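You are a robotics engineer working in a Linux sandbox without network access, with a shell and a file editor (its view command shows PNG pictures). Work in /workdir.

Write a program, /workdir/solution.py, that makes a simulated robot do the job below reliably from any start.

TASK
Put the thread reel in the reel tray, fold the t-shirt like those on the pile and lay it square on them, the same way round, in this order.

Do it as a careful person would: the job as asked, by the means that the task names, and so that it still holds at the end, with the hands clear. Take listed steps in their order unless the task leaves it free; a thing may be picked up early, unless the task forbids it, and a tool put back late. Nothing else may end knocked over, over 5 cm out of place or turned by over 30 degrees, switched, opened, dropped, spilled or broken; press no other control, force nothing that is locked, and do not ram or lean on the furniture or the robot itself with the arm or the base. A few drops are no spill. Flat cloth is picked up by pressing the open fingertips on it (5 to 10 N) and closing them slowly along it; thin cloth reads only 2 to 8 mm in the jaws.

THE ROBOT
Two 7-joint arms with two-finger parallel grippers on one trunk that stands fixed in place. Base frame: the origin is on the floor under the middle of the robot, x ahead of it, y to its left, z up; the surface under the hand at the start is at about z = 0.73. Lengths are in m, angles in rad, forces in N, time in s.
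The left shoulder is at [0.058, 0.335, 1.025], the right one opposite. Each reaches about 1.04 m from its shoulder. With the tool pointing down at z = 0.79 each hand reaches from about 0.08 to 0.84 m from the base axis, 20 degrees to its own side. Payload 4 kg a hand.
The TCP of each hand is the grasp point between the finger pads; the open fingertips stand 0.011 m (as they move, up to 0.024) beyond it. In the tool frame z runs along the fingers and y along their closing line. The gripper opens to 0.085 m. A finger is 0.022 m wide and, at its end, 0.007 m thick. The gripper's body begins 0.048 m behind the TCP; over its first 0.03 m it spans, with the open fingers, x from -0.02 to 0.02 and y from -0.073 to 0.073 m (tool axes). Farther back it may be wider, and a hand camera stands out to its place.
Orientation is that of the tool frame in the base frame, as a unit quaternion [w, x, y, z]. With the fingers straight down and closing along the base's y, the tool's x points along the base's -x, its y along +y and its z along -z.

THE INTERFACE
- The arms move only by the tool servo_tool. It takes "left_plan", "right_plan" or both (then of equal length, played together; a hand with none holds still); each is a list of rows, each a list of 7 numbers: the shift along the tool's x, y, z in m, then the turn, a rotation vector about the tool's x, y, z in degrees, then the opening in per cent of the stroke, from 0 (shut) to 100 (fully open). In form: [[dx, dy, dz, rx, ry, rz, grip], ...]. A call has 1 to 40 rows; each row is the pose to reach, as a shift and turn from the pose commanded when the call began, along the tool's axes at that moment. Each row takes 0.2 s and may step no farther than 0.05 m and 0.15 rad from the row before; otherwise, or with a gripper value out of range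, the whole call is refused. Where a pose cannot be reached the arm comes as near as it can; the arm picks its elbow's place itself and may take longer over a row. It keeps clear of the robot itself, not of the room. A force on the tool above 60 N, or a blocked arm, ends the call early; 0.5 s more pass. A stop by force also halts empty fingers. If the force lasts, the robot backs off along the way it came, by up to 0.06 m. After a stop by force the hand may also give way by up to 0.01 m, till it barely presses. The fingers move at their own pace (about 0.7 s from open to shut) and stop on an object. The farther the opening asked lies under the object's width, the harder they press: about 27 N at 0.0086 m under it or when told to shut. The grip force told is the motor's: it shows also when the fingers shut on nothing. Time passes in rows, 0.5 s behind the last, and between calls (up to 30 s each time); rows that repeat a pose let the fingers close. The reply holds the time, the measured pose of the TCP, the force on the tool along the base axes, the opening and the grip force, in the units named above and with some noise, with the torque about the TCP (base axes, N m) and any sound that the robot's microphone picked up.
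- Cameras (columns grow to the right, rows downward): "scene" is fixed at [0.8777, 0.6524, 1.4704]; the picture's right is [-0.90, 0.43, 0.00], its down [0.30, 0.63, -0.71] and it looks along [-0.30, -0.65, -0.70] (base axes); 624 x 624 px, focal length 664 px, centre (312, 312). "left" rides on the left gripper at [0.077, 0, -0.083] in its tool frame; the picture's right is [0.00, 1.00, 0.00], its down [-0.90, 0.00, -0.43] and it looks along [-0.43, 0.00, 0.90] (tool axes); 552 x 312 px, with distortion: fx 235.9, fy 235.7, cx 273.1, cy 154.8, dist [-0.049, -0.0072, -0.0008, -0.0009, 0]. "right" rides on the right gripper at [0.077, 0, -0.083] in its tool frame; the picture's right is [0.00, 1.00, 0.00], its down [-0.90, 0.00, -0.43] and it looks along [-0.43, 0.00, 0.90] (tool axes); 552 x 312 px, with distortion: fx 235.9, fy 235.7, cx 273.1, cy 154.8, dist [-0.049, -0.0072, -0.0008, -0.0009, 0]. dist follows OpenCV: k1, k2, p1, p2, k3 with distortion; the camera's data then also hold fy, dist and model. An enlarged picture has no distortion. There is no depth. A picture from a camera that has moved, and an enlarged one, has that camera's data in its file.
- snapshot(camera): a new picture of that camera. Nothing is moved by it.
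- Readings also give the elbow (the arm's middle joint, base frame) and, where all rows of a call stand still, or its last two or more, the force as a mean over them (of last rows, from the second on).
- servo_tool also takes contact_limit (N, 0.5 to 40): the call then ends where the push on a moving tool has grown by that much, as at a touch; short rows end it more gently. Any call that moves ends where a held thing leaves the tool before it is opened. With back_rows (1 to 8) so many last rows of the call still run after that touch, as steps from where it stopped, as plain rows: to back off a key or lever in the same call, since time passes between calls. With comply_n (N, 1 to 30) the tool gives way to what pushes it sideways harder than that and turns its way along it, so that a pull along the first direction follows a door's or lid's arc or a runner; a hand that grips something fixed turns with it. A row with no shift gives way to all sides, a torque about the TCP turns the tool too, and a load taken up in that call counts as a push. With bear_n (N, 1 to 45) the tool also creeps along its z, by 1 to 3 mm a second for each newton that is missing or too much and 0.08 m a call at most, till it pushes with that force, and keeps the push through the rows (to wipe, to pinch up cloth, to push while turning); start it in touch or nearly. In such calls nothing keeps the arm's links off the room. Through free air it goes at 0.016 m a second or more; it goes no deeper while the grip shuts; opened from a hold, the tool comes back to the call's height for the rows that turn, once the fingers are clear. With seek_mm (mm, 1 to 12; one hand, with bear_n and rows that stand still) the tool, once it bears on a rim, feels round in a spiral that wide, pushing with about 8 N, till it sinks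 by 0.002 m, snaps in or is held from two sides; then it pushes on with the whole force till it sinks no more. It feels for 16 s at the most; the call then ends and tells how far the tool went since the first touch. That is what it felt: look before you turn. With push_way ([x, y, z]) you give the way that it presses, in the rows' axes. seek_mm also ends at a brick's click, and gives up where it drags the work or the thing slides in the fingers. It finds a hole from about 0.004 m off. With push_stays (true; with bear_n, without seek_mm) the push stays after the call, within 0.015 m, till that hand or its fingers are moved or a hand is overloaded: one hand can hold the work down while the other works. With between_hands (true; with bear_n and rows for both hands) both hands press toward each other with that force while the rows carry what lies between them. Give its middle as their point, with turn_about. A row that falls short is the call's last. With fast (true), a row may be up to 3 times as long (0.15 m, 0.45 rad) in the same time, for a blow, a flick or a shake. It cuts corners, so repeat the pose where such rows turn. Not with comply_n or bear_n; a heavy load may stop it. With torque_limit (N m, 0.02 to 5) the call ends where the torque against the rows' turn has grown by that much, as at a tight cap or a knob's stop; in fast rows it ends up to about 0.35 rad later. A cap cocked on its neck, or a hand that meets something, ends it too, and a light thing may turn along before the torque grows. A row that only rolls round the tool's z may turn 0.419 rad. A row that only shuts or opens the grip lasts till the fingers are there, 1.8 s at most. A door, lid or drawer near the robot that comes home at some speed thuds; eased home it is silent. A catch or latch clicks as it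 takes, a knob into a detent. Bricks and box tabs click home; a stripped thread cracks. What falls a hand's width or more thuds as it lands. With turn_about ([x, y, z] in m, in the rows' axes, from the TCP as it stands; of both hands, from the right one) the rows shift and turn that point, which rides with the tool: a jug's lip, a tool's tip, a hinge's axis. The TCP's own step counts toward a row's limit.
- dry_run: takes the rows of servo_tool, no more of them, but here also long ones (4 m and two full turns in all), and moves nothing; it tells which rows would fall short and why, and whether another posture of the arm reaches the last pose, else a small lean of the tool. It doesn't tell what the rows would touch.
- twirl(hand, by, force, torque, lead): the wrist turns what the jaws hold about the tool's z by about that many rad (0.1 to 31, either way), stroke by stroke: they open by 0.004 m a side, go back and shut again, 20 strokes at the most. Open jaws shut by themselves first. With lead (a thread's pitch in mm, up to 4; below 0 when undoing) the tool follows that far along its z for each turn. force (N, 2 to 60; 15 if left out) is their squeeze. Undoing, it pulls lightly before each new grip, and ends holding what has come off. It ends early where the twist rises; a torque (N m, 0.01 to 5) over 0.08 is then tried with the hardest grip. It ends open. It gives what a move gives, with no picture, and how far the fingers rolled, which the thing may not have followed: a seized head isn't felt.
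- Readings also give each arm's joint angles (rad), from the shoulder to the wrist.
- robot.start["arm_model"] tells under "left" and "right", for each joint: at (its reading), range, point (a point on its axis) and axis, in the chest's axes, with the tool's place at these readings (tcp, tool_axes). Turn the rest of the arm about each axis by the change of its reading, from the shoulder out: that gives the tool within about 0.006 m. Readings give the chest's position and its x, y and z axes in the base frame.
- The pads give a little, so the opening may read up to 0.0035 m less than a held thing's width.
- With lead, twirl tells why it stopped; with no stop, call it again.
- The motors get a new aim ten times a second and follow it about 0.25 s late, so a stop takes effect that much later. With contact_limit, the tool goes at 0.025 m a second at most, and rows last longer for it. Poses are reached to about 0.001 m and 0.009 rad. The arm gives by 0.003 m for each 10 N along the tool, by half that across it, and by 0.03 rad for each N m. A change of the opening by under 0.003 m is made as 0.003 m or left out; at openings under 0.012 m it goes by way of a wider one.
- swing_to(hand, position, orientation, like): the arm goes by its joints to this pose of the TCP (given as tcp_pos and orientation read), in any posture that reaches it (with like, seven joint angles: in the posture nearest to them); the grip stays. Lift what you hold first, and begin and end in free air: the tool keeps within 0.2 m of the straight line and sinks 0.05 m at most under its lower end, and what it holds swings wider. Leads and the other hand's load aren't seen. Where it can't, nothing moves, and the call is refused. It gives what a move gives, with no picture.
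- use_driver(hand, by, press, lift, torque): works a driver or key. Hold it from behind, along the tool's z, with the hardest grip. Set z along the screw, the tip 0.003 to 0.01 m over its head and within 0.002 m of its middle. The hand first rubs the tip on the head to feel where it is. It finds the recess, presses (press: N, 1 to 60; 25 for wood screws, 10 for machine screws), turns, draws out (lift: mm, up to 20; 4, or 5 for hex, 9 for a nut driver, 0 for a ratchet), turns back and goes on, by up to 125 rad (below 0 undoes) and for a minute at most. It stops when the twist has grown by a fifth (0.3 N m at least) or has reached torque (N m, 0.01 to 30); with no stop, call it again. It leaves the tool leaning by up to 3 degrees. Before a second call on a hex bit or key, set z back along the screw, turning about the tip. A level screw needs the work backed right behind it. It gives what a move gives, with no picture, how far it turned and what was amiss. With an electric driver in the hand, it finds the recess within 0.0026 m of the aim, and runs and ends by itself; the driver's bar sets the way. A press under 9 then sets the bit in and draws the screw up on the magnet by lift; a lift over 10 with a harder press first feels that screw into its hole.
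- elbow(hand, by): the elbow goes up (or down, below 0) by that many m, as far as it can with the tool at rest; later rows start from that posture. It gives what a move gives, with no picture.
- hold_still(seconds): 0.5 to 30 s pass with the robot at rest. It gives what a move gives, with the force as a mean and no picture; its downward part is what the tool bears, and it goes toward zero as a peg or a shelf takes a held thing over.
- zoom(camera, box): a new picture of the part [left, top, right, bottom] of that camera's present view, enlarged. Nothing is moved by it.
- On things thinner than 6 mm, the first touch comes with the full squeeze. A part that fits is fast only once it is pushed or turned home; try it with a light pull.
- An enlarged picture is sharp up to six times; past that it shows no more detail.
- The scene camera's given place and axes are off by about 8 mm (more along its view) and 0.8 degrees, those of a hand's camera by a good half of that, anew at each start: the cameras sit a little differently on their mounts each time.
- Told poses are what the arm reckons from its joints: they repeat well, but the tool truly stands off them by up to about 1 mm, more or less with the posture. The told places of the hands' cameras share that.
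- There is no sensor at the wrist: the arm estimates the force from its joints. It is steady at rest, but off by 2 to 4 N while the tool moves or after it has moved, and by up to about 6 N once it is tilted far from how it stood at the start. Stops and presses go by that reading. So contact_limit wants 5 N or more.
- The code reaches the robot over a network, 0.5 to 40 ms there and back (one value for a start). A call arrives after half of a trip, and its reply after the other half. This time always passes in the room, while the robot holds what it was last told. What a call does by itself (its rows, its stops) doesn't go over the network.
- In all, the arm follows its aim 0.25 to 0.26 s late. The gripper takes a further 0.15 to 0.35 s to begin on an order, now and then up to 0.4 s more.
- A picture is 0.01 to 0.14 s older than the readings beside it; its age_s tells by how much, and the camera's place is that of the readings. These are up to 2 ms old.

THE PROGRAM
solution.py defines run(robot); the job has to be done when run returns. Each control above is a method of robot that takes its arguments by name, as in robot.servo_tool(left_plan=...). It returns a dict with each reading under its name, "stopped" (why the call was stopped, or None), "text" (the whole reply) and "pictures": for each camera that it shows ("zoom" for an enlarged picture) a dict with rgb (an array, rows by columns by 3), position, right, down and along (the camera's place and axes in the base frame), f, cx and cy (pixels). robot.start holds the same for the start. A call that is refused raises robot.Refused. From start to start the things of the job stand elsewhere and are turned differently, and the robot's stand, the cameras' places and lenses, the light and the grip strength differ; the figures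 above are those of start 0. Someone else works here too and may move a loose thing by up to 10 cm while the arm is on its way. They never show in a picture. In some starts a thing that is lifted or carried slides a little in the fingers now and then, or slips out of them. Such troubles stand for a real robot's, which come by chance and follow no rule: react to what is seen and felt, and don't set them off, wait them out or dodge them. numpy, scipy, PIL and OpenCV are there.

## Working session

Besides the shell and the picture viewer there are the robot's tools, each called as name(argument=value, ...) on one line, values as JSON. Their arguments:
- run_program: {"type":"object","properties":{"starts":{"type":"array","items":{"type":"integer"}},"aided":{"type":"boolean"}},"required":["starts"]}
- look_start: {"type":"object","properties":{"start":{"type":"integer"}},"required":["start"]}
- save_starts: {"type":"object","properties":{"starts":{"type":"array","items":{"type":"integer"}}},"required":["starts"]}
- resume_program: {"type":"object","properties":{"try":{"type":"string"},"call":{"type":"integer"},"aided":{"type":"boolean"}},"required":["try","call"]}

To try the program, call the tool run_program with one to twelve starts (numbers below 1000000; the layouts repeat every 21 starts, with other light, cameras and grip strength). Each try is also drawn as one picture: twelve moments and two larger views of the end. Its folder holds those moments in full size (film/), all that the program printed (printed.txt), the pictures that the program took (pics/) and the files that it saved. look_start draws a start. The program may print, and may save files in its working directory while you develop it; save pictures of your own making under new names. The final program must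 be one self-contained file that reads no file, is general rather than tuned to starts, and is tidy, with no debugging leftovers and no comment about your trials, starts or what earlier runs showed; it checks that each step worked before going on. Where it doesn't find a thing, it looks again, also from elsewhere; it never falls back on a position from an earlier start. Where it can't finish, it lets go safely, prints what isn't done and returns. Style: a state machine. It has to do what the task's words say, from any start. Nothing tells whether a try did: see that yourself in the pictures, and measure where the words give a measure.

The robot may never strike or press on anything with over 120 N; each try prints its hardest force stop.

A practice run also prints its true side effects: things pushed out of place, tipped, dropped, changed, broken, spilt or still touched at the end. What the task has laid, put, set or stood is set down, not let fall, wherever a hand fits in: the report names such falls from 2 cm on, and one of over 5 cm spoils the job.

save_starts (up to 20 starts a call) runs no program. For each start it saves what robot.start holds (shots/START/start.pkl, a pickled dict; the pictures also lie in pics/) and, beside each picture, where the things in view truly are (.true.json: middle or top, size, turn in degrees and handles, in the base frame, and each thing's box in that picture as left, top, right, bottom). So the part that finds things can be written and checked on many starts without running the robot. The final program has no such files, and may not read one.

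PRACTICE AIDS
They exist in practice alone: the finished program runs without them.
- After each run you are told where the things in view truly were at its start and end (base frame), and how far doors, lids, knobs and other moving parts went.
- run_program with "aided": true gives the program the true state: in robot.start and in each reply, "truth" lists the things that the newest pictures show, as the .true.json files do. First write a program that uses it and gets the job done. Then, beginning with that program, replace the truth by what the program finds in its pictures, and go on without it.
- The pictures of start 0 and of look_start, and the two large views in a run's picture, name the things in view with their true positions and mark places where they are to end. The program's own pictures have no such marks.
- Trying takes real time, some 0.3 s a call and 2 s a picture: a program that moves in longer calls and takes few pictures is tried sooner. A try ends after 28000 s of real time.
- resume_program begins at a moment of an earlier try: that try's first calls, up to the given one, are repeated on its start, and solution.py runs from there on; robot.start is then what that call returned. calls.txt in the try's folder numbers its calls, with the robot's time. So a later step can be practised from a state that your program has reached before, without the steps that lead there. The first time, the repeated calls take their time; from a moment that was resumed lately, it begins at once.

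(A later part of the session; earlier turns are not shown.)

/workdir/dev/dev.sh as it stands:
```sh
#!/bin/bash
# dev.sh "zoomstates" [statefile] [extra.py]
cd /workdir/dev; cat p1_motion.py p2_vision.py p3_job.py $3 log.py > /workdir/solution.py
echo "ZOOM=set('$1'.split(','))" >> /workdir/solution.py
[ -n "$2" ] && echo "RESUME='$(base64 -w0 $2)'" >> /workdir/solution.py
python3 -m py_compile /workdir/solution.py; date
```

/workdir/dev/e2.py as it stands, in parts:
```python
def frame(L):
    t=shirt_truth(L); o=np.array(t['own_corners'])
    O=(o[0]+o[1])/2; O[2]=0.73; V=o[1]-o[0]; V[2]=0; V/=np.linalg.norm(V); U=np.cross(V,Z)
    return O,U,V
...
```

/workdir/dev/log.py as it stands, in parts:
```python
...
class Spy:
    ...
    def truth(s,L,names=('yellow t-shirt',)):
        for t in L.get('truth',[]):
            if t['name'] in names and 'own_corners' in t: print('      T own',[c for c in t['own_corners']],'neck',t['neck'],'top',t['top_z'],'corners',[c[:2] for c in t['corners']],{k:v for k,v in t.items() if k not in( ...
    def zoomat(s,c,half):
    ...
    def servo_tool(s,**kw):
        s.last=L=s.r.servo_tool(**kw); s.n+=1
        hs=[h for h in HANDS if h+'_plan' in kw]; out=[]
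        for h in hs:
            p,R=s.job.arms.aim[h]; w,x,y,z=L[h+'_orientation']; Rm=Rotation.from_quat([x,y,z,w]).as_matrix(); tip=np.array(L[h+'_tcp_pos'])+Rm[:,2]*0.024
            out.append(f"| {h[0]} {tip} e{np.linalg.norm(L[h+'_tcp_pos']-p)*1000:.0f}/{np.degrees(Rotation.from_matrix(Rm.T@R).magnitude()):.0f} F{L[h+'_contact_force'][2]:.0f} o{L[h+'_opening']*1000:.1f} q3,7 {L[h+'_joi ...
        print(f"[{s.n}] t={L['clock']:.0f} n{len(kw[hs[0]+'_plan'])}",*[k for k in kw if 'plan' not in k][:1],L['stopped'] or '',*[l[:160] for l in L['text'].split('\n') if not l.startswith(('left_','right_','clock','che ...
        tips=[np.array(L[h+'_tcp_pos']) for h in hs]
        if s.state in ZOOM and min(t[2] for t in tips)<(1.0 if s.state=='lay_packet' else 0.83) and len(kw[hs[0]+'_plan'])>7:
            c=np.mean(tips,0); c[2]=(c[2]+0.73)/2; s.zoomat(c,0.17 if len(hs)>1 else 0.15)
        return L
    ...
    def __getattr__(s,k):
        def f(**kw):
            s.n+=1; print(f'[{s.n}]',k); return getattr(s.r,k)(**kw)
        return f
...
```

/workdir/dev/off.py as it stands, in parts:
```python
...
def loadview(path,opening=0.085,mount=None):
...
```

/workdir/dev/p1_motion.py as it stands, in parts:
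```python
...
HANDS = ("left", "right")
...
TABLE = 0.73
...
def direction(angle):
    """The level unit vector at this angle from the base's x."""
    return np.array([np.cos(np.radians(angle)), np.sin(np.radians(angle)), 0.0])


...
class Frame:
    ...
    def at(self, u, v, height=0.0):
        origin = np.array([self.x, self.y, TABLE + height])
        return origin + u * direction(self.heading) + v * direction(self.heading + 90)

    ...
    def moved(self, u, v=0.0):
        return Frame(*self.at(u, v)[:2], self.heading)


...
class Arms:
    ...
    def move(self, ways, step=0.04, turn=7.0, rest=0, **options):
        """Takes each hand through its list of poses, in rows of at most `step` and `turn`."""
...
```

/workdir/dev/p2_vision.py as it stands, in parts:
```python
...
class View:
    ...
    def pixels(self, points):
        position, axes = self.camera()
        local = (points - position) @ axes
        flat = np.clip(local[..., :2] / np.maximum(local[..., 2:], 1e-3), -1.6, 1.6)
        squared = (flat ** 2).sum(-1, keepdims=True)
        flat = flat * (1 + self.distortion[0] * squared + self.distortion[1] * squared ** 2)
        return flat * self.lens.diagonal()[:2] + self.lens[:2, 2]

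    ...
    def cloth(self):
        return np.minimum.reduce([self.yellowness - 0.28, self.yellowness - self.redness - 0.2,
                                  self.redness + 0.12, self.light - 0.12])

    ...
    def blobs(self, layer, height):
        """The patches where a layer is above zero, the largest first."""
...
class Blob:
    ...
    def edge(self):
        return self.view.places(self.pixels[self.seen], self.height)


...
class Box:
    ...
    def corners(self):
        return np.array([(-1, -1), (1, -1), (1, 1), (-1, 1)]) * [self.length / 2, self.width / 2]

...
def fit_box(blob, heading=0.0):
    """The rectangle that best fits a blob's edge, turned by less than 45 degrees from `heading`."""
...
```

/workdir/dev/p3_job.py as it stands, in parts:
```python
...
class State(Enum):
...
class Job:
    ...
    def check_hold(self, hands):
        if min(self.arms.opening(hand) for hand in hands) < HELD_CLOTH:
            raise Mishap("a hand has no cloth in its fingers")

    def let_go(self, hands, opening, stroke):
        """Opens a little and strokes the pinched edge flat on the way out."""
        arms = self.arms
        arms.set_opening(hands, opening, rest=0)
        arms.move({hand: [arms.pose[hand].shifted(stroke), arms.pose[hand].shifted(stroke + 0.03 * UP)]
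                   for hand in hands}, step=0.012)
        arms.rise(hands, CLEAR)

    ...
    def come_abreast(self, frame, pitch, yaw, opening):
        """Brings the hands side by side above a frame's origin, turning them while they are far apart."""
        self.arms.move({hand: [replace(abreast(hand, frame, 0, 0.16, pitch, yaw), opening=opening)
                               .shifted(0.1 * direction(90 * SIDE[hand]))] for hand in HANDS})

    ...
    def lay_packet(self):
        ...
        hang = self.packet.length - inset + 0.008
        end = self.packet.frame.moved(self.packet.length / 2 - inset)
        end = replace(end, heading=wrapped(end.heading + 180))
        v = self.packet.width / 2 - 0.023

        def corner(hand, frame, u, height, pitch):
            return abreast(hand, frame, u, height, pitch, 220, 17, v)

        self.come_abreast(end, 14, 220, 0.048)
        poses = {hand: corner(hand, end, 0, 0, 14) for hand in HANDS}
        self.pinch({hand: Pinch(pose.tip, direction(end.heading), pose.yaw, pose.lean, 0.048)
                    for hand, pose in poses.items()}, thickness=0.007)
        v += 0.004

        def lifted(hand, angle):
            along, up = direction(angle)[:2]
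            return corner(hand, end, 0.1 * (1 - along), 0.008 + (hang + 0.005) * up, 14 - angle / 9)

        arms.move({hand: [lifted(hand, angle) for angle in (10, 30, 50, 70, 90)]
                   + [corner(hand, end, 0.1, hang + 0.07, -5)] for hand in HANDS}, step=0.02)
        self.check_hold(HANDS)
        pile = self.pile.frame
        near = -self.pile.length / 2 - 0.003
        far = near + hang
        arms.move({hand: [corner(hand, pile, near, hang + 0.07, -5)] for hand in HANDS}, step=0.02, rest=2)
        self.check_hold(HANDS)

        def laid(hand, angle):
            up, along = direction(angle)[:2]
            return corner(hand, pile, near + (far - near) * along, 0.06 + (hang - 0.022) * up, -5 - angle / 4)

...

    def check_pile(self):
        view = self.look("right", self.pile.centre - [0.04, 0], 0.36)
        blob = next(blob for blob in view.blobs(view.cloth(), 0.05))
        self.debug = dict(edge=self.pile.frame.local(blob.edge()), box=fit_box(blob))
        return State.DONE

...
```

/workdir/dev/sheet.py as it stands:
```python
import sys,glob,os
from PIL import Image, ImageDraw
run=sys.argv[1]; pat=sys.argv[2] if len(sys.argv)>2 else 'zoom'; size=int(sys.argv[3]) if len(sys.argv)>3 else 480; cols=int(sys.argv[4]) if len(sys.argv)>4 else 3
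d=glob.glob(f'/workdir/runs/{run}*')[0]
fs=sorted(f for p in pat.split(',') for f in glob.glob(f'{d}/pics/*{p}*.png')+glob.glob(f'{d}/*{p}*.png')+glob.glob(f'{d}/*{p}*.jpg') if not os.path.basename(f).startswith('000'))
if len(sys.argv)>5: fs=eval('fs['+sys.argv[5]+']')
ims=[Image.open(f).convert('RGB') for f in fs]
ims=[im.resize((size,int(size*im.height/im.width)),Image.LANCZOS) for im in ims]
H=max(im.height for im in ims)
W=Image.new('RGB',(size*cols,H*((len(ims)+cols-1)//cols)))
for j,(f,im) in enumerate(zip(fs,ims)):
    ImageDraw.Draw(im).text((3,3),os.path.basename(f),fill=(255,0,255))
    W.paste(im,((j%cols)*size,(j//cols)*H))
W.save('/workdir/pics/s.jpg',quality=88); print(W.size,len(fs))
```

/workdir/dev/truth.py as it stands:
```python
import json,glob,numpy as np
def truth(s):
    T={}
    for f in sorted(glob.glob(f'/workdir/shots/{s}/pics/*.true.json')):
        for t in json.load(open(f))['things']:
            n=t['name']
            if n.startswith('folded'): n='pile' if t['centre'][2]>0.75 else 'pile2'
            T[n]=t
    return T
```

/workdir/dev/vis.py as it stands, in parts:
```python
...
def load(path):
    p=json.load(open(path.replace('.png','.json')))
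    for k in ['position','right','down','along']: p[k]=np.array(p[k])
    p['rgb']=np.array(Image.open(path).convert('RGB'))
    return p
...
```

```bash
cd /workdir; cat runs/013_start10/printed.txt | grep -v '^-----' | cut -c1-260; python3 dev/sheet.py 013_start10 zoom 400 3
```

```text
== lay_packet after call 0
[1] t=145 n7  | l [0.471 0.15  0.891] e1/0 F-0 o47.7 q3,7 -0.0,-0.9 | r [ 0.465 -0.154  0.891] e1/0 F1 o48.1 q3,7 -2.0,-0.3
[2] t=147 n5  | l [0.459 0.068 0.748] e3/1 F0 o47.7 q3,7 -0.3,-0.7 | r [ 0.451 -0.071  0.747] e1/0 F-0 o48.1 q3,7 -2.5,0.4
[3] t=149 n7 bear_n  | l [0.461 0.066 0.738] e9/0 F6 o48.1 q3,7 -0.3,-0.7 | r [ 0.453 -0.069  0.738] e8/0 F7 o48.1 q3,7 -2.5,0.4
[4] t=156 n10 bear_n  | l [0.473 0.05  0.735] e2/1 F7 o7.6 q3,7 -0.3,-0.7 | r [ 0.467 -0.056  0.735] e2/1 F7 o7.6 q3,7 -2.5,0.4
      T own [[0.449, 0.017, 0.734], [0.449, -0.02, 0.734], [0.507, 0.037, 0.739], [0.506, -0.029, 0.74]] neck [0.437, -0.002, 0.732] top 0.757 corners [[0.601, 0.072], [0.434, 0.043], [0.427, -0.049], [0.601, -0.081]] {'lies_open': 0.27}
[6] t=160 n15  | l [0.573 0.052 0.939] e5/0 F0 o6.8 q3,7 -0.1,-0.9 | r [ 0.566 -0.064  0.939] e5/1 F-0 o7.2 q3,7 -2.3,-0.6
      T own [[0.546, 0.018, 0.937], [0.544, -0.027, 0.933], [0.59, 0.037, 0.906], [0.585, -0.03, 0.897]] neck [0.535, -0.005, 0.939] top 0.96 corners [[0.629, 0.07], [0.537, 0.04], [0.526, -0.053], [0.614, -0.078]] {'lies_open': 0.14}
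[8] t=165 n23  | l [ 0.386 -0.309  0.942] e1/0 F0 o6.8 q3,7 -0.0,-1.6 | r [ 0.382 -0.425  0.943] e0/0 F1 o7.2 q3,7 -2.0,0.4
      T own [[0.361, -0.343, 0.941], [0.36, -0.389, 0.937], [0.405, -0.324, 0.91], [0.401, -0.391, 0.901]] neck [0.351, -0.367, 0.943] top 0.964 corners [[0.442, -0.29], [0.351, -0.321], [0.343, -0.415], [0.43, -0.439]] {'lies_open': 0.13}
[10] t=170 n21  | l [ 0.529 -0.313  0.791] e1/0 F3 o7.2 q3,7 -0.2,-1.1 | r [ 0.523 -0.429  0.79 ] e3/0 F5 o7.2 q3,7 -1.8,0.2
      T own [[0.506, -0.346, 0.803], [0.505, -0.392, 0.8], [0.535, -0.333, 0.776], [0.522, -0.393, 0.781]] neck [0.497, -0.372, 0.806] top 0.818 corners [[0.562, -0.302], [0.479, -0.286], [0.463, -0.439], [0.552, -0.441]] {'lies_open': 0.16}
[12] t=171 n1  | l [ 0.529 -0.312  0.789] e1/0 F2 o25.3 q3,7 -0.2,-1.1 | r [ 0.523 -0.429  0.79 ] e3/0 F2 o25.3 q3,7 -1.8,0.2
[13] t=172 n6  right hand out of reach, approached as far as the arm can: row 1 (row 1: joint 1, 6 at its end (1 is at the shoulder); short by 0.012 m and 0.0 rad) | l [ 0.539 -0.312  0.789] e36/4 F1 o25.3 q3,7 -0.2,-1.1 | r [ 0.523 -0.429  0.79 ] e44/0 F2 o25
   MISHAP a hand did not get to its place
Not done: LAY_PACKET a hand did not get to its place
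(1200, 800) 4
```

View /workdir/pics/s.jpg

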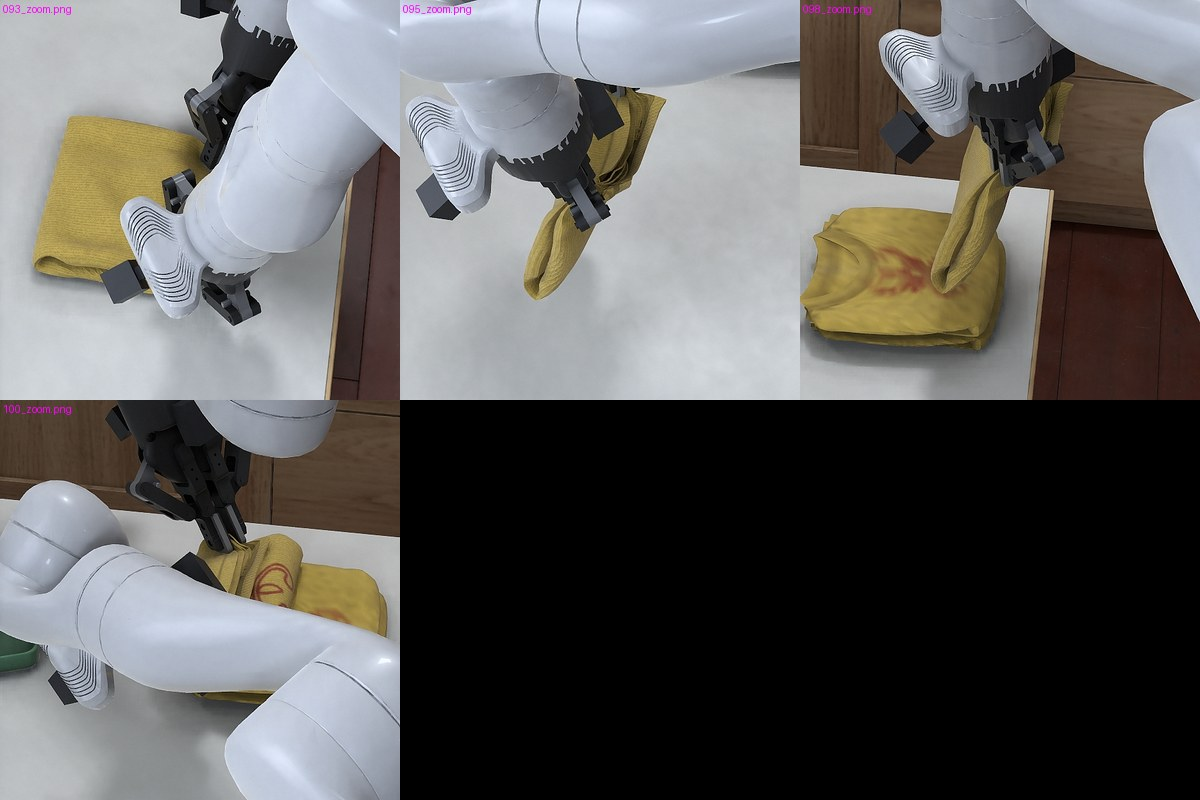

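```bash
cd /workdir/dev; python3 - <<'E'
s=open('p3_job.py').read()
a=s.index('        pile = self.pile.frame\n        near'); b=s.index('    def check_pile(self):')
s=s[:a]+'''        edge = self.pile.frame.moved(-self.pile.length / 2)
        arms.move({hand: [corner(hand, edge, -0.05, hang + 0.07, -10)] for hand in HANDS}, step=0.02, rest=2)
        self.check_hold(HANDS)
        way = [(-0.05, 0.165), (0.0, 0.155), (0.05, 0.135), (0.09, 0.105), (0.115, 0.08), (0.128, 0.062)]
        arms.move({hand: [corner(hand, edge, u, height, -15) for u, height in way[:3]] for hand in HANDS}, step=0.012)
        arms.move({hand: [corner(hand, edge, u, height, -15) for u, height in way[3:]] for hand in HANDS}, step=0.012)
        self.let_go(HANDS, 0.025, 0.04 * direction(edge.heading))
        return State.CHECK_PILE

'''+s[b:]
s=s.replace('''        self.come_abreast(end, 14, 220, 0.048)
''','''        self.come_abreast(end, 14, 220, 0.048)
        for hand in HANDS:
            arms.reading = self.robot.elbow(hand=hand, by=0.2)
''')
open('p3_job.py','w').write(s)
s=open('log.py').read()
s=s.replace("q3,7 {L[h+'_joint angles'][2]:.1f},{L[h+'_joint angles'][6]:.1f}","q{','.join('%.1f'%q for q in L[h+'_joint angles'])} E{L[h+'_elbow'][2]:.2f}")
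s=s.replace("[c[:2] for c in t['corners']]","t['corners']")
s=s.replace("s.n+=1; print(f'[{s.n}]',k); return getattr(s.r,k)(**kw)","s.n+=1; L=getattr(s.r,k)(**kw); print(f'[{s.n}]',k,kw,L['text'][:150].replace('\\n',' '),[(L[h+'_joint angles'],L[h+'_elbow']) for h in HANDS]); return L")
s=s.replace("and len(kw[hs[0]+'_plan'])>7:","and (len(kw[hs[0]+'_plan'])>7 or s.state=='lay_packet' and len(kw[hs[0]+'_plan'])>5 and 'bear_n' not in kw):")
open('log.py','w').write(s)
E
./dev.sh lay_packet /workdir/runs/011_start10/state_065_lay_packet.pkl; python3 -c "
import pickle
d=pickle.load(open('/workdir/shots/10/start.pkl','rb'))
for j in d['arm_model']['right']['joints'] if 'joints' in d['arm_model']['right'] else [d['arm_model']['right']]: print(j)"
```

```text
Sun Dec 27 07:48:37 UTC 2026
{'at': [-0.43581, 0.47839, -0.93026, 1.58424, 0.39532, 1.27985, 2.58623], 'range': [[-3.05433, 3.05433], [-2.19911, 2.19911], [-3.05433, 3.05433], [0.03491, 2.53073], [-3.05433, 3.05433], [-2.04204, 2.04204], [-3.05433, 3.05433]], 'point': [[0.06, -0.33, -0.1284], [0.0577, -0.3349, 0.0], [0.1428, -0.3815, 0.1868], [0.2281, -0.417, 0.3759], [0.3952, -0.3063, 0.3184], [0.4813, -0.2526, 0.288], [0.4812, -0.2524, 0.1206]], 'axis': [[0.0, 0.0, 1.0], [0.4221, 0.9065, 0.0], [-0.4173, 0.1943, -0.8877], [-0.393, 0.8422, 0.3691], [-0.8137, -0.5055, 0.287], [-0.5276, 0.8495, 0.0003], [0.0003, -0.0002, 1.0]], 'slides': [False, False, False, False, False, False, False], 'tcp': [0.4812, -0.2524, -0.0215], 'tool_axes': [[-1.0, -0.0005, 0.0003], [-0.0005, 1.0, 0.0002], [-0.0003, 0.0002, -1.0]]}
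```

resume_program(try="011_start10", call=65, aided=true)

```text
start 10: the program ran to its end; ended at 186 s after 24 calls; force stops 0; side effects: none; picture: runs/014_start10/film.png
truly, at the start (base frame, m): thread reel middle [0.555, 0.255, 0.751], turned -90.0 degrees; reel tray top [0.736, -0.347, 0.734], turned -69.0 degrees; yellow t-shirt middle [0.62, -0.037, 0.732], its own corners (two of the hem, then the upper outer ends) [[0.437, -0.171, 0.732], [0.438, 0.098, 0.735], [0.708, 0.172, 0.733], [0.707, -0.246, 0.733]], the middle of its top edge [0.78, -0.037, 0.732], 100% lying open; folded yellow t-shirt middle [0.476, -0.368, 0.76], turned -90.0 degrees; folded yellow t-shirt middle [0.473, -0.378, 0.74], turned -92.0 degrees; reel tray middle [0.736, -0.347, 0.741], turned -69.0 degrees
truly, at the end (base frame, m): thread reel middle [0.737, -0.349, 0.755], turned -141.0 degrees; reel tray top [0.736, -0.347, 0.734], turned -69.0 degrees; yellow t-shirt middle [0.48, -0.363, 0.781], its own corners (two of the hem, then the upper outer ends) [[0.563, -0.354, 0.78], [0.557, -0.396, 0.779], [0.503, -0.326, 0.78], [0.484, -0.393, 0.783]], the middle of its top edge [0.561, -0.375, 0.779], 28% lying open; folded yellow t-shirt middle [0.476, -0.368, 0.76], turned -90.0 degrees; folded yellow t-shirt middle [0.473, -0.378, 0.74], turned -92.0 degrees; reel tray middle [0.736, -0.347, 0.741], turned -69.0 degrees
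0.441 -0.311  0.863] e2/0 F-0 o5.5 q0.8,1.1,-0.1,0.6,-0.3,1.3,-1.5 E1.21 | r [ 0.435 -0.427  0.864] e1/0 F2 o7.2 q-3.0,-0.8,-2.2,1.6,-0.7,1.5,0.3 E1.31
      T own [[0.415, -0.344, 0.867], [0.413, -0.391, 0.864], [0.449, -0.326, 0.826], [0.439, -0.393, 0.815]] neck [0.406, -0.368, 0.871] top 0.887 corners [[0.461, -0.294, 0.844], [0.387, -0.281, 0.763], [0.372, -0.433, 0.77], [0.457, -0.44, 0.847]] {'lies_open': 0.15}
[15] t=175 n10  | l [ 0.518 -0.312  0.791] e1/0 F2 o5.5 q0.7,1.2,-0.1,0.6,-0.4,1.1,-1.3 E1.17 | r [ 0.513 -0.429  0.791] e1/0 F1 o7.2 q-3.1,-1.1,-2.1,1.3,-0.9,1.6,0.3 E1.21
      T own [[0.494, -0.347, 0.797], [0.494, -0.393, 0.798], [0.503, -0.327, 0.776], [0.484, -0.393, 0.782]] neck [0.485, -0.371, 0.803] top 0.815 corners [[0.537, -0.3, 0.781], [0.418, -0.276, 0.778], [0.399, -0.43, 0.782], [0.529, -0.441, 0.781]] {'lies_open': 0.22}
[17] t=176 n1  | l [ 0.518 -0.312  0.79 ] e2/1 F1 o25.6 q0.7,1.2,-0.1,0.6,-0.4,1.1,-1.3 E1.16 | r [ 0.513 -0.429  0.792] e1/0 F-0 o25.3 q-3.1,-1.1,-2.1,1.3,-0.9,1.6,0.3 E1.21
[18] t=178 n7  | l [ 0.558 -0.314  0.82 ] e2/0 F1 o25.6 q0.7,1.2,-0.1,0.6,-0.4,1.0,-1.2 E1.18 | r [ 0.553 -0.431  0.822] e1/0 F0 o25.3 q-3.1,-1.2,-2.0,1.1,-1.0,1.8,0.2 E1.18
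      T own [[0.563, -0.354, 0.78], [0.557, -0.396, 0.779], [0.503, -0.326, 0.78], [0.484, -0.393, 0.783]] neck [0.561, -0.375, 0.779] top 0.8 corners [[0.572, -0.311, 0.784], [0.417, -0.275, 0.777], [0.398, -0.429, 0.782], [0.555, -0.44, 0.784]] {'lies_open': 0.28}
[20] t=179 n1  | l [ 0.557 -0.314  0.838] e2/0 F-0 o25.6 q0.7,1.2,-0.1,0.6,-0.4,1.0,-1.3 E1.18 | r [ 0.553 -0.431  0.839] e1/0 F-0 o25.3 q-3.1,-1.1,-2.0,1.1,-1.0,1.8,0.2 E1.19
== check_pile after call 20
[21] t=183 n18  | l [0.426 0.369 0.981] e2/0 F-0 o85.1 q0.1,-0.1,0.2,2.2,-0.1,0.6,0.2 E1.44
[22] t=186 n10  | r [ 0.405 -0.369  0.96 ] e1/0 F1 o85.1 q-1.9,-0.5,-1.1,2.3,-1.0,1.0,1.3 E1.39
[23] snap right
      T own [[0.563, -0.354, 0.78], [0.557, -0.396, 0.779], [0.503, -0.326, 0.78], [0.484, -0.393, 0.783]] neck [0.561, -0.375, 0.779] top 0.8 corners [[0.572, -0.311, 0.784], [0.417, -0.275, 0.777], [0.398, -0.429, 0.782], [0.555, -0.44, 0.784]] {'lies_open': 0.28}
      T own [[0.563, -0.354, 0.78], [0.557, -0.396, 0.779], [0.503, -0.326, 0.78], [0.484, -0.393, 0.783]] neck [0.561, -0.375, 0.779] top 0.8 corners [[0.572, -0.311, 0.784], [0.417, -0.275, 0.777], [0.398, -0.429, 0.782], [0.555, -0.44, 0.784]] {'lies_open': 0.28}
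   top (0.480,-0.363,-7.2) 0.173x0.160 extent [-0.08  -0.078] [0.112 0.092]
-
```

```bash
cd /workdir; cat runs/014_start10/printed.txt | grep -v '^-----' | cut -c1-330; python3 dev/sheet.py 014_start10 zoom 400 4
```

```text
== lay_packet after call 0
[1] t=145 n7  | l [0.471 0.15  0.891] e1/0 F-0 o47.7 q0.3,0.3,-0.0,2.0,-0.2,0.5,-0.9 E1.43 | r [ 0.465 -0.154  0.891] e1/0 F1 o48.1 q-2.0,-0.5,-2.0,2.0,-0.8,0.8,-0.3 E1.40
      T own [[0.448, 0.02, 0.734], [0.449, -0.021, 0.734], [0.506, 0.038, 0.742], [0.506, -0.029, 0.74]] neck [0.436, -0.003, 0.732] top 0.76 corners [[0.601, 0.072, 0.74], [0.451, 0.081, 0.739], [0.44, -0.08, 0.738], [0.602, -0.081, 0.746]] {'lies_open': 0.3}
[3] elbow {'hand': 'left', 'by': 0.2} clock: 146.3 left_tcp_pos: [0.4654, 0.154, 0.914] left_orientation: [0.119, 0.938, 0.316, 0.083] left_contact_force: [-0.4, -0.7, -0.4] left_moment: [ [([0.346, 0.307, -0.003, 2.019, -0.157, 0.539, -0.878], [0.1809, 0.2921, 1.426]), ([-2.019, -0.482, -2.047, 2.026, -0.826, 0.759, -0.305], [0
[4] elbow {'hand': 'right', 'by': 0.2} clock: 148.0 left_tcp_pos: [0.4655, 0.154, 0.9141] left_orientation: [0.119, 0.938, 0.316, 0.083] left_contact_force: [-0.4, -0.6, -0.4] left_moment:  [([0.346, 0.307, -0.003, 2.019, -0.157, 0.539, -0.878], [0.1809, 0.2921, 1.426]), ([-2.356, -0.337, -2.543, 2.037, -0.492, 0.592, -0.611], [
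[5] t=150 n5  | l [0.459 0.069 0.747] e2/0 F0 o47.7 q0.2,0.7,-0.3,2.1,-0.3,-0.0,-0.7 E1.35 | r [ 0.451 -0.071  0.746] e0/0 F1 o48.1 q-2.6,-0.7,-2.9,2.2,-1.8,0.3,0.5 E1.35
[6] t=152 n7 bear_n  | l [0.46  0.066 0.738] e9/0 F6 o48.1 q0.3,0.7,-0.3,2.1,-0.3,-0.0,-0.7 E1.34 | r [ 0.453 -0.07   0.738] e9/0 F10 o48.5 q-2.5,-0.7,-2.9,2.2,-1.8,0.3,0.6 E1.35
[7] t=160 n10 bear_n  | l [0.473 0.051 0.735] e2/0 F7 o8.0 q0.3,0.7,-0.3,2.1,-0.4,-0.0,-0.7 E1.33 | r [ 0.466 -0.056  0.735] e2/1 F7 o7.6 q-2.5,-0.7,-2.9,2.1,-1.8,0.3,0.5 E1.34
      T own [[0.45, 0.017, 0.734], [0.45, -0.019, 0.734], [0.507, 0.037, 0.74], [0.507, -0.029, 0.74]] neck [0.437, -0.002, 0.732] top 0.757 corners [[0.601, 0.072, 0.74], [0.434, 0.043, 0.739], [0.427, -0.049, 0.734], [0.601, -0.081, 0.747]] {'lies_open': 0.27}
[9] t=163 n15  | l [0.571 0.054 0.941] e2/0 F1 o7.6 q0.3,0.7,-0.1,1.1,-0.3,1.3,-0.9 E1.35 | r [ 0.565 -0.064  0.939] e5/1 F1 o7.2 q-2.5,-0.7,-2.5,1.2,-0.7,1.4,-0.7 E1.34
      T own [[0.545, 0.019, 0.94], [0.544, -0.027, 0.935], [0.588, 0.038, 0.907], [0.582, -0.029, 0.895]] neck [0.535, -0.005, 0.942] top 0.963 corners [[0.624, 0.074, 0.834], [0.536, 0.04, 0.959], [0.528, -0.053, 0.949], [0.613, -0.074, 0.822]] {'lies_open': 0.13}
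[11] t=169 n24  | l [ 0.34  -0.308  0.942] e2/0 F-1 o5.5 q1.0,0.9,-0.1,0.8,-0.3,1.3,-1.6 E1.29 | r [ 0.335 -0.424  0.943] e1/0 F0 o7.2 q-2.9,-0.5,-2.0,1.8,-0.5,1.5,0.4 E1.39
      T own [[0.313, -0.341, 0.942], [0.313, -0.388, 0.94], [0.353, -0.323, 0.905], [0.348, -0.389, 0.895]] neck [0.304, -0.365, 0.945] top 0.964 corners [[0.396, -0.289, 0.834], [0.307, -0.32, 0.962], [0.299, -0.412, 0.955], [0.385, -0.436, 0.824]] {'lies_open': 0.13}
[13] t=172 n15  | l [ 0.441 -0.311  0.863] e2/0 F-0 o5.5 q0.8,1.1,-0.1,0.6,-0.3,1.3,-1.5 E1.21 | r [ 0.435 -0.427  0.864] e1/0 F2 o7.2 q-3.0,-0.8,-2.2,1.6,-0.7,1.5,0.3 E1.31
      T own [[0.415, -0.344, 0.867], [0.413, -0.391, 0.864], [0.449, -0.326, 0.826], [0.439, -0.393, 0.815]] neck [0.406, -0.368, 0.871] top 0.887 corners [[0.461, -0.294, 0.844], [0.387, -0.281, 0.763], [0.372, -0.433, 0.77], [0.457, -0.44, 0.847]] {'lies_open': 0.15}
[15] t=175 n10  | l [ 0.518 -0.312  0.791] e1/0 F2 o5.5 q0.7,1.2,-0.1,0.6,-0.4,1.1,-1.3 E1.17 | r [ 0.513 -0.429  0.791] e1/0 F1 o7.2 q-3.1,-1.1,-2.1,1.3,-0.9,1.6,0.3 E1.21
      T own [[0.494, -0.347, 0.797], [0.494, -0.393, 0.798], [0.503, -0.327, 0.776], [0.484, -0.393, 0.782]] neck [0.485, -0.371, 0.803] top 0.815 corners [[0.537, -0.3, 0.781], [0.418, -0.276, 0.778], [0.399, -0.43, 0.782], [0.529, -0.441, 0.781]] {'lies_open': 0.22}
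[17] t=176 n1  | l [ 0.518 -0.312  0.79 ] e2/1 F1 o25.6 q0.7,1.2,-0.1,0.6,-0.4,1.1,-1.3 E1.16 | r [ 0.513 -0.429  0.792] e1/0 F-0 o25.3 q-3.1,-1.1,-2.1,1.3,-0.9,1.6,0.3 E1.21
[18] t=178 n7  | l [ 0.558 -0.314  0.82 ] e2/0 F1 o25.6 q0.7,1.2,-0.1,0.6,-0.4,1.0,-1.2 E1.18 | r [ 0.553 -0.431  0.822] e1/0 F0 o25.3 q-3.1,-1.2,-2.0,1.1,-1.0,1.8,0.2 E1.18
      T own [[0.563, -0.354, 0.78], [0.557, -0.396, 0.779], [0.503, -0.326, 0.78], [0.484, -0.393, 0.783]] neck [0.561, -0.375, 0.779] top 0.8 corners [[0.572, -0.311, 0.784], [0.417, -0.275, 0.777], [0.398, -0.429, 0.782], [0.555, -0.44, 0.784]] {'lies_open': 0.28}
[20] t=179 n1  | l [ 0.557 -0.314  0.838] e2/0 F-0 o25.6 q0.7,1.2,-0.1,0.6,-0.4,1.0,-1.3 E1.18 | r [ 0.553 -0.431  0.839] e1/0 F-0 o25.3 q-3.1,-1.1,-2.0,1.1,-1.0,1.8,0.2 E1.19
== check_pile after call 20
[21] t=183 n18  | l [0.426 0.369 0.981] e2/0 F-0 o85.1 q0.1,-0.1,0.2,2.2,-0.1,0.6,0.2 E1.44
[22] t=186 n10  | r [ 0.405 -0.369  0.96 ] e1/0 F1 o85.1 q-1.9,-0.5,-1.1,2.3,-1.0,1.0,1.3 E1.39
[23] snap right
      T own [[0.563, -0.354, 0.78], [0.557, -0.396, 0.779], [0.503, -0.326, 0.78], [0.484, -0.393, 0.783]] neck [0.561, -0.375, 0.779] top 0.8 corners [[0.572, -0.311, 0.784], [0.417, -0.275, 0.777], [0.398, -0.429, 0.782], [0.555, -0.44, 0.784]] {'lies_open': 0.28}
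      T own [[0.563, -0.354, 0.78], [0.557, -0.396, 0.779], [0.503, -0.326, 0.78], [0.484, -0.393, 0.783]] neck [0.561, -0.375, 0.779] top 0.8 corners [[0.572, -0.311, 0.784], [0.417, -0.275, 0.777], [0.398, -0.429, 0.782], [0.555, -0.44, 0.784]] {'lies_open': 0.28}
   top (0.480,-0.363,-7.2) 0.173x0.160 extent [-0.08  -0.078] [0.112 0.092]
-
(1600, 800) 8
```

View /workdir/pics/s.jpg

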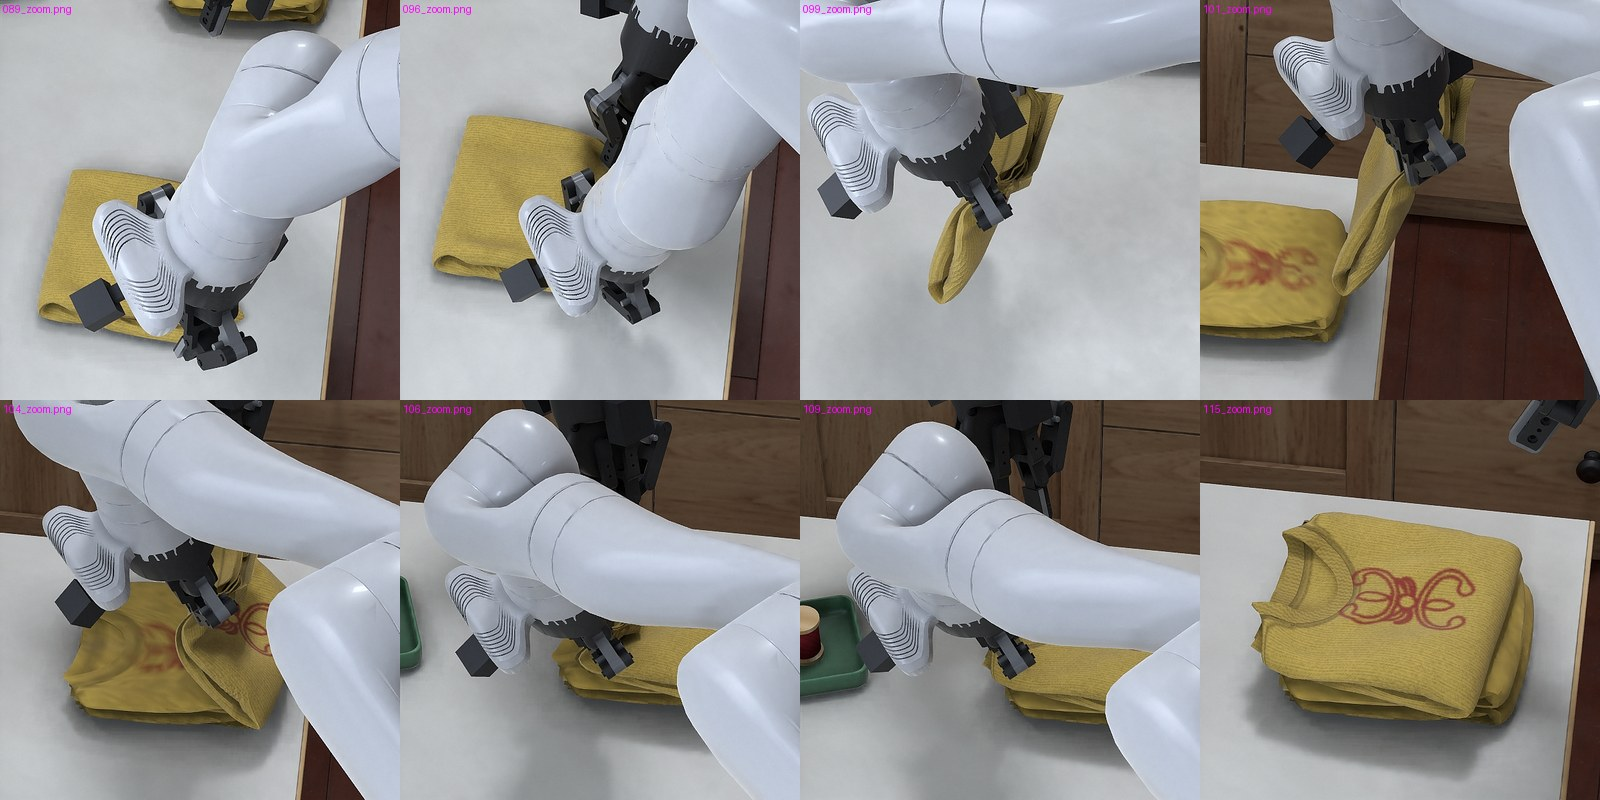

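```bash
cd /workdir/dev; cat off.py; cat t3.py | head -40; ls ../runs/006_start0/pics ../runs/014_start10/pics; python3 - <<'E'
import json
for s in range(20):
    d=json.load(open(f'/workdir/shots/{s}/pics/000_scene.true.json'))['things']
    print(s,[(t['name'][:6],t['centre'][:2],t['yaw']) for t in d if t['name'].startswith(('folded','reel tray','thread')) and 'centre' in t])
E
```

```text
import sys,json,glob,pickle
sys.path.insert(0,'/workdir/dev')
from truth import truth
from PIL import Image
for f in ['p1_motion.py','p2_vision.py']: exec(open('/workdir/dev/'+f).read())
CT=np.array([[0,1,0],[-0.9032,0,-0.4292],[-0.4292,0,0.9032]]).T
def loadview(path,opening=0.085,mount=None):
    p=json.load(open(path.replace('.png','.json'))); p['rgb']=np.array(Image.open(path).convert('RGB'))
    hand='left' if 'left' in path else 'right' if 'right' in path else None
    tool=None
    if hand:
        A=np.array([p[k] for k in ('right','down','along')]).T; R=A@CT.T
        tool=(np.array(p['position'])-R@np.array([0.077,0,-0.083]),R,opening)
    return View(p,hand,tool,np.zeros(6) if mount is None else mount)
exec(open('/workdir/dev/off.py').read())
import time
np.set_printoptions(precision=1,suppress=True,linewidth=200)
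for s in [0,7,8,10,11,14,16,18]:
    T=truth(s); o=np.array(T['yellow t-shirt']['own_corners']); O=(o[0]+o[1])/2
    F0=Frame(O[0],O[1],bearing(o[1]-o[0])-90)
    V={n:loadview(f'/workdir/runs/006_start{s}/pics/{n}.png') for n in ['000_left','000_right','006_left','007_right','010_left','011_right']}
    t=time.time(); F,bl,sh=fit_shape(list(V.values())[:4],shirt_shape(),True)
    print(s,'shirt err',F0.local([F.x,F.y])*1000,round(F.heading-F0.heading,1),round(sh,2),len(bl),'t',round(time.time()-t,1),V['000_left'].mount/MOUNT_SPREAD,V['000_right'].mount/MOUNT_SPREAD)
    V['010_left'].mount=V['000_left'].mount; V['011_right'].mount=V['000_right'].mount
    P=Frame(*T['pile']['centre'][:2],T['pile']['yaw']+90); tt=T['reel tray']; tr=np.array((tt.get('top') or tt.get('centre'))[:2])
    for n,v in V.items():
        out=''
        b=find_pile(v)
        if b: x=fit_box(b); out+=f' pile {b.whole} {P.local(x.centre)*1000} {x.frame.heading-P.heading:.1f} {x.length*1000:.0f}x{x.width*1000:.0f} low {P.local(T["pile2"]["centre"])*1000} {T["pile2"]["yaw"]-T["pile"]["yaw"]}'
        b=find_tray(v)
        if b: out+=f' tray {b.whole} {(b.centre-tr)*1000} {b.area:.4f}'
        r=find_upright_reel(v)
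        if r is not None: out+=f' reel {(r-T["thread reel"]["centre"][:2])*1000}'
        print('    ',n,out)
../runs/006_start0/pics:
000_left.json
000_left.png
000_right.json
000_right.png
000_scene.json
000_scene.png
002_left.json
002_left.png
003_right.json
003_right.png
006_left.json
006_left.png
007_right.json
007_right.png
008_zoom.json
008_zoom.png
010_left.json
010_left.png
011_right.json
011_right.png

../runs/014_start10/pics:
087_right.json
087_right.png
089_zoom.json
089_zoom.png
096_zoom.json
096_zoom.png
099_zoom.json
099_zoom.png
101_zoom.json
101_zoom.png
104_zoom.json
104_zoom.png
106_zoom.json
106_zoom.png
109_zoom.json
109_zoom.png
114_right.json
114_right.png
115_zoom.json
115_zoom.png
0 [('thread', [0.749, 0.349], -97.0), ('folded', [0.525, -0.282], -86.0), ('folded', [0.525, -0.289], -88.0), ('reel t', [0.765, -0.275], -65.0)]
1 [('thread', [0.593, 0.219], -170.0), ('folded', [0.491, -0.313], -98.0), ('folded', [0.486, -0.327], -100.0), ('reel t', [0.762, -0.257], -81.0)]
2 [('thread', [0.719, 0.209], -9.0), ('folded', [0.495, -0.325], -85.0), ('folded', [0.495, -0.331], -88.0), ('reel t', [0.732, -0.276], -101.0)]
3 [('thread', [0.547, 0.367], -118.0), ('folded', [0.5, -0.235], -101.0), ('folded', [0.495, -0.25], -104.0), ('reel t', [0.728, -0.158], -81.0)]
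4 [('thread', [0.728, 0.343], -120.0), ('folded', [0.49, -0.229], -90.0), ('folded', [0.487, -0.239], -92.0), ('reel t', [0.761, -0.196], -68.0)]
5 [('thread', [0.508, 0.352], -139.0), ('folded', [0.492, -0.277], -85.0), ('folded', [0.492, -0.284], -88.0), ('reel t', [0.701, -0.302], -115.0)]
6 [('thread', [0.659, 0.362], 4.0), ('folded', [0.489, -0.228], -77.0), ('folded', [0.489, -0.231], -80.0), ('reel t', [0.745, -0.174], -66.0)]
7 [('thread', [0.655, 0.389], 171.0), ('folded', [0.568, -0.185], -78.0), ('folded', [0.568, -0.188], -81.0)]
8 [('thread', [0.497, 0.278], -117.0), ('folded', [0.51, -0.329], -94.0), ('folded', [0.506, -0.341], -97.0), ('reel t', [0.768, -0.257], -114.0)]
9 [('thread', [0.73, 0.382], -82.0), ('folded', [0.508, -0.269], -105.0), ('folded', [0.502, -0.285], -108.0), ('reel t', [0.746, -0.232], -111.0)]
10 [('thread', [0.555, 0.255], -90.0), ('folded', [0.476, -0.368], -90.0), ('folded', [0.473, -0.378], -92.0), ('reel t', [0.736, -0.347], -69.0)]
11 [('thread', [0.414, 0.301], 176.0), ('folded', [0.486, -0.294], -92.0), ('folded', [0.482, -0.305], -95.0), ('reel t', [0.698, -0.237], -126.0)]
12 [('thread', [0.697, 0.264], -77.0), ('folded', [0.554, -0.326], -95.0), ('folded', [0.55, -0.339], -97.0), ('reel t', [0.765, -0.26], -57.0)]
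13 [('thread', [0.72, 0.295], -6.0), ('folded', [0.448, -0.153], -90.0), ('folded', [0.445, -0.163], -93.0), ('reel t', [0.706, -0.118], -115.0)]
14 [('thread', [0.576, 0.181], -9.0), ('folded', [0.558, -0.322], -79.0), ('folded', [0.558, -0.325], -82.0), ('reel t', [0.758, -0.311], -85.0)]
15 [('thread', [0.523, 0.304], 66.0), ('folded', [0.493, -0.236], -84.0), ('folded', [0.493, -0.242], -87.0), ('reel t', [0.725, -0.153], -96.0)]
16 [('thread', [0.609, 0.32], 113.0), ('folded', [0.535, -0.286], -91.0), ('folded', [0.532, -0.297], -94.0)]
17 [('thread', [0.578, 0.318], 144.0), ('folded', [0.504, -0.273], -93.0), ('folded', [0.5, -0.285], -95.0), ('reel t', [0.751, -0.178], -95.0)]
18 [('thread', [0.514, 0.198], -167.0), ('folded', [0.544, -0.329], -105.0), ('folded', [0.538, -0.344], -107.0), ('reel t', [0.761, -0.265], -76.0)]
19 [('thread', [0.543, 0.332], 78.0), ('folded', [0.439, -0.241], -85.0), ('folded', [0.439, -0.248], -88.0), ('reel t', [0.672, -0.291], -55.0)]
```

```bash
cd /workdir/dev; cat > t4.py <<'E'
exec(open('/workdir/dev/off.py').read())
import sys
tiles=[]
for path,h in [a.split(':') for a in sys.argv[1:]]:
    h=float(h); v=loadview('/workdir/runs/'+path)
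    b=[b for b in v.blobs(v.cloth(),h) if b.whole][0]; box=fit_box(b)
    g=np.dstack(np.meshgrid(np.linspace(.125,-.125,400),np.linspace(.125,-.125,400),indexing='ij'))+box.centre
    px=v.pixels(np.dstack([g,np.full(g.shape[:2],TABLE+h)])).astype(np.float32)
    im=cv2.remap(v.picture['rgb'],px[...,0],px[...,1],cv2.INTER_CUBIC)
    c=np.array([box.frame.at(*p)[:2] for p in box.corners()])
    cv2.polylines(im,[((box.centre+.125-c)[:,::-1]*1600).astype(np.int32)],True,(255,0,255),1)
    cv2.putText(im,f'{path[:11]} {box.frame.heading:.1f}',(3,14),0,.5,(0,0,255))
    tiles.append(im); print(path,box)
Image.fromarray(np.hstack(tiles)).save('/workdir/pics/s.jpg',quality=90)
E
ls ../runs/011_start19/pics | grep right.png; python3 t4.py 011_start10/pics/085_right.png:0.016 011_start19/pics/084_right.png:0.016 011_start10/pics/082_right.png:0.034 014_start10/pics/114_right.png:0.05
```

```text
000_right.png
004_right.png
008_right.png
015_right.png
022_right.png
074_right.png
083_right.png
085_right.png
107_right.png
011_start10/pics/085_right.png Box(frame=Frame(x=np.float64(0.5225078045661649), y=np.float64(-0.005695454841789569), heading=np.float64(-2.525061846683966)), length=np.float64(0.16784939648799363), width=np.float64(0.15546166300706932))Traceback (most recent call last):
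  File "/workdir/dev/t4.py", line 5, in <module>
    h=float(h); v=loadview('/workdir/runs/'+path)
                  ~~~~~~~~^^^^^^^^^^^^^^^^^^^^^^^
  File "<string>", line 8, in loadview
FileNotFoundError: [Errno 2] No such file or directory: '/workdir/runs/011_start19/pics/084_right.json'
```

```bash
cd /workdir/dev; python3 t4.py 011_start10/pics/085_right.png:0.016 011_start19/pics/085_right.png:0.016 011_start10/pics/082_right.png:0.034 014_start10/pics/114_right.png:0.05 | cut -c1-20
```

```text
011_start10/pics/085
011_start19/pics/085
011_start10/pics/082
014_start10/pics/114
```

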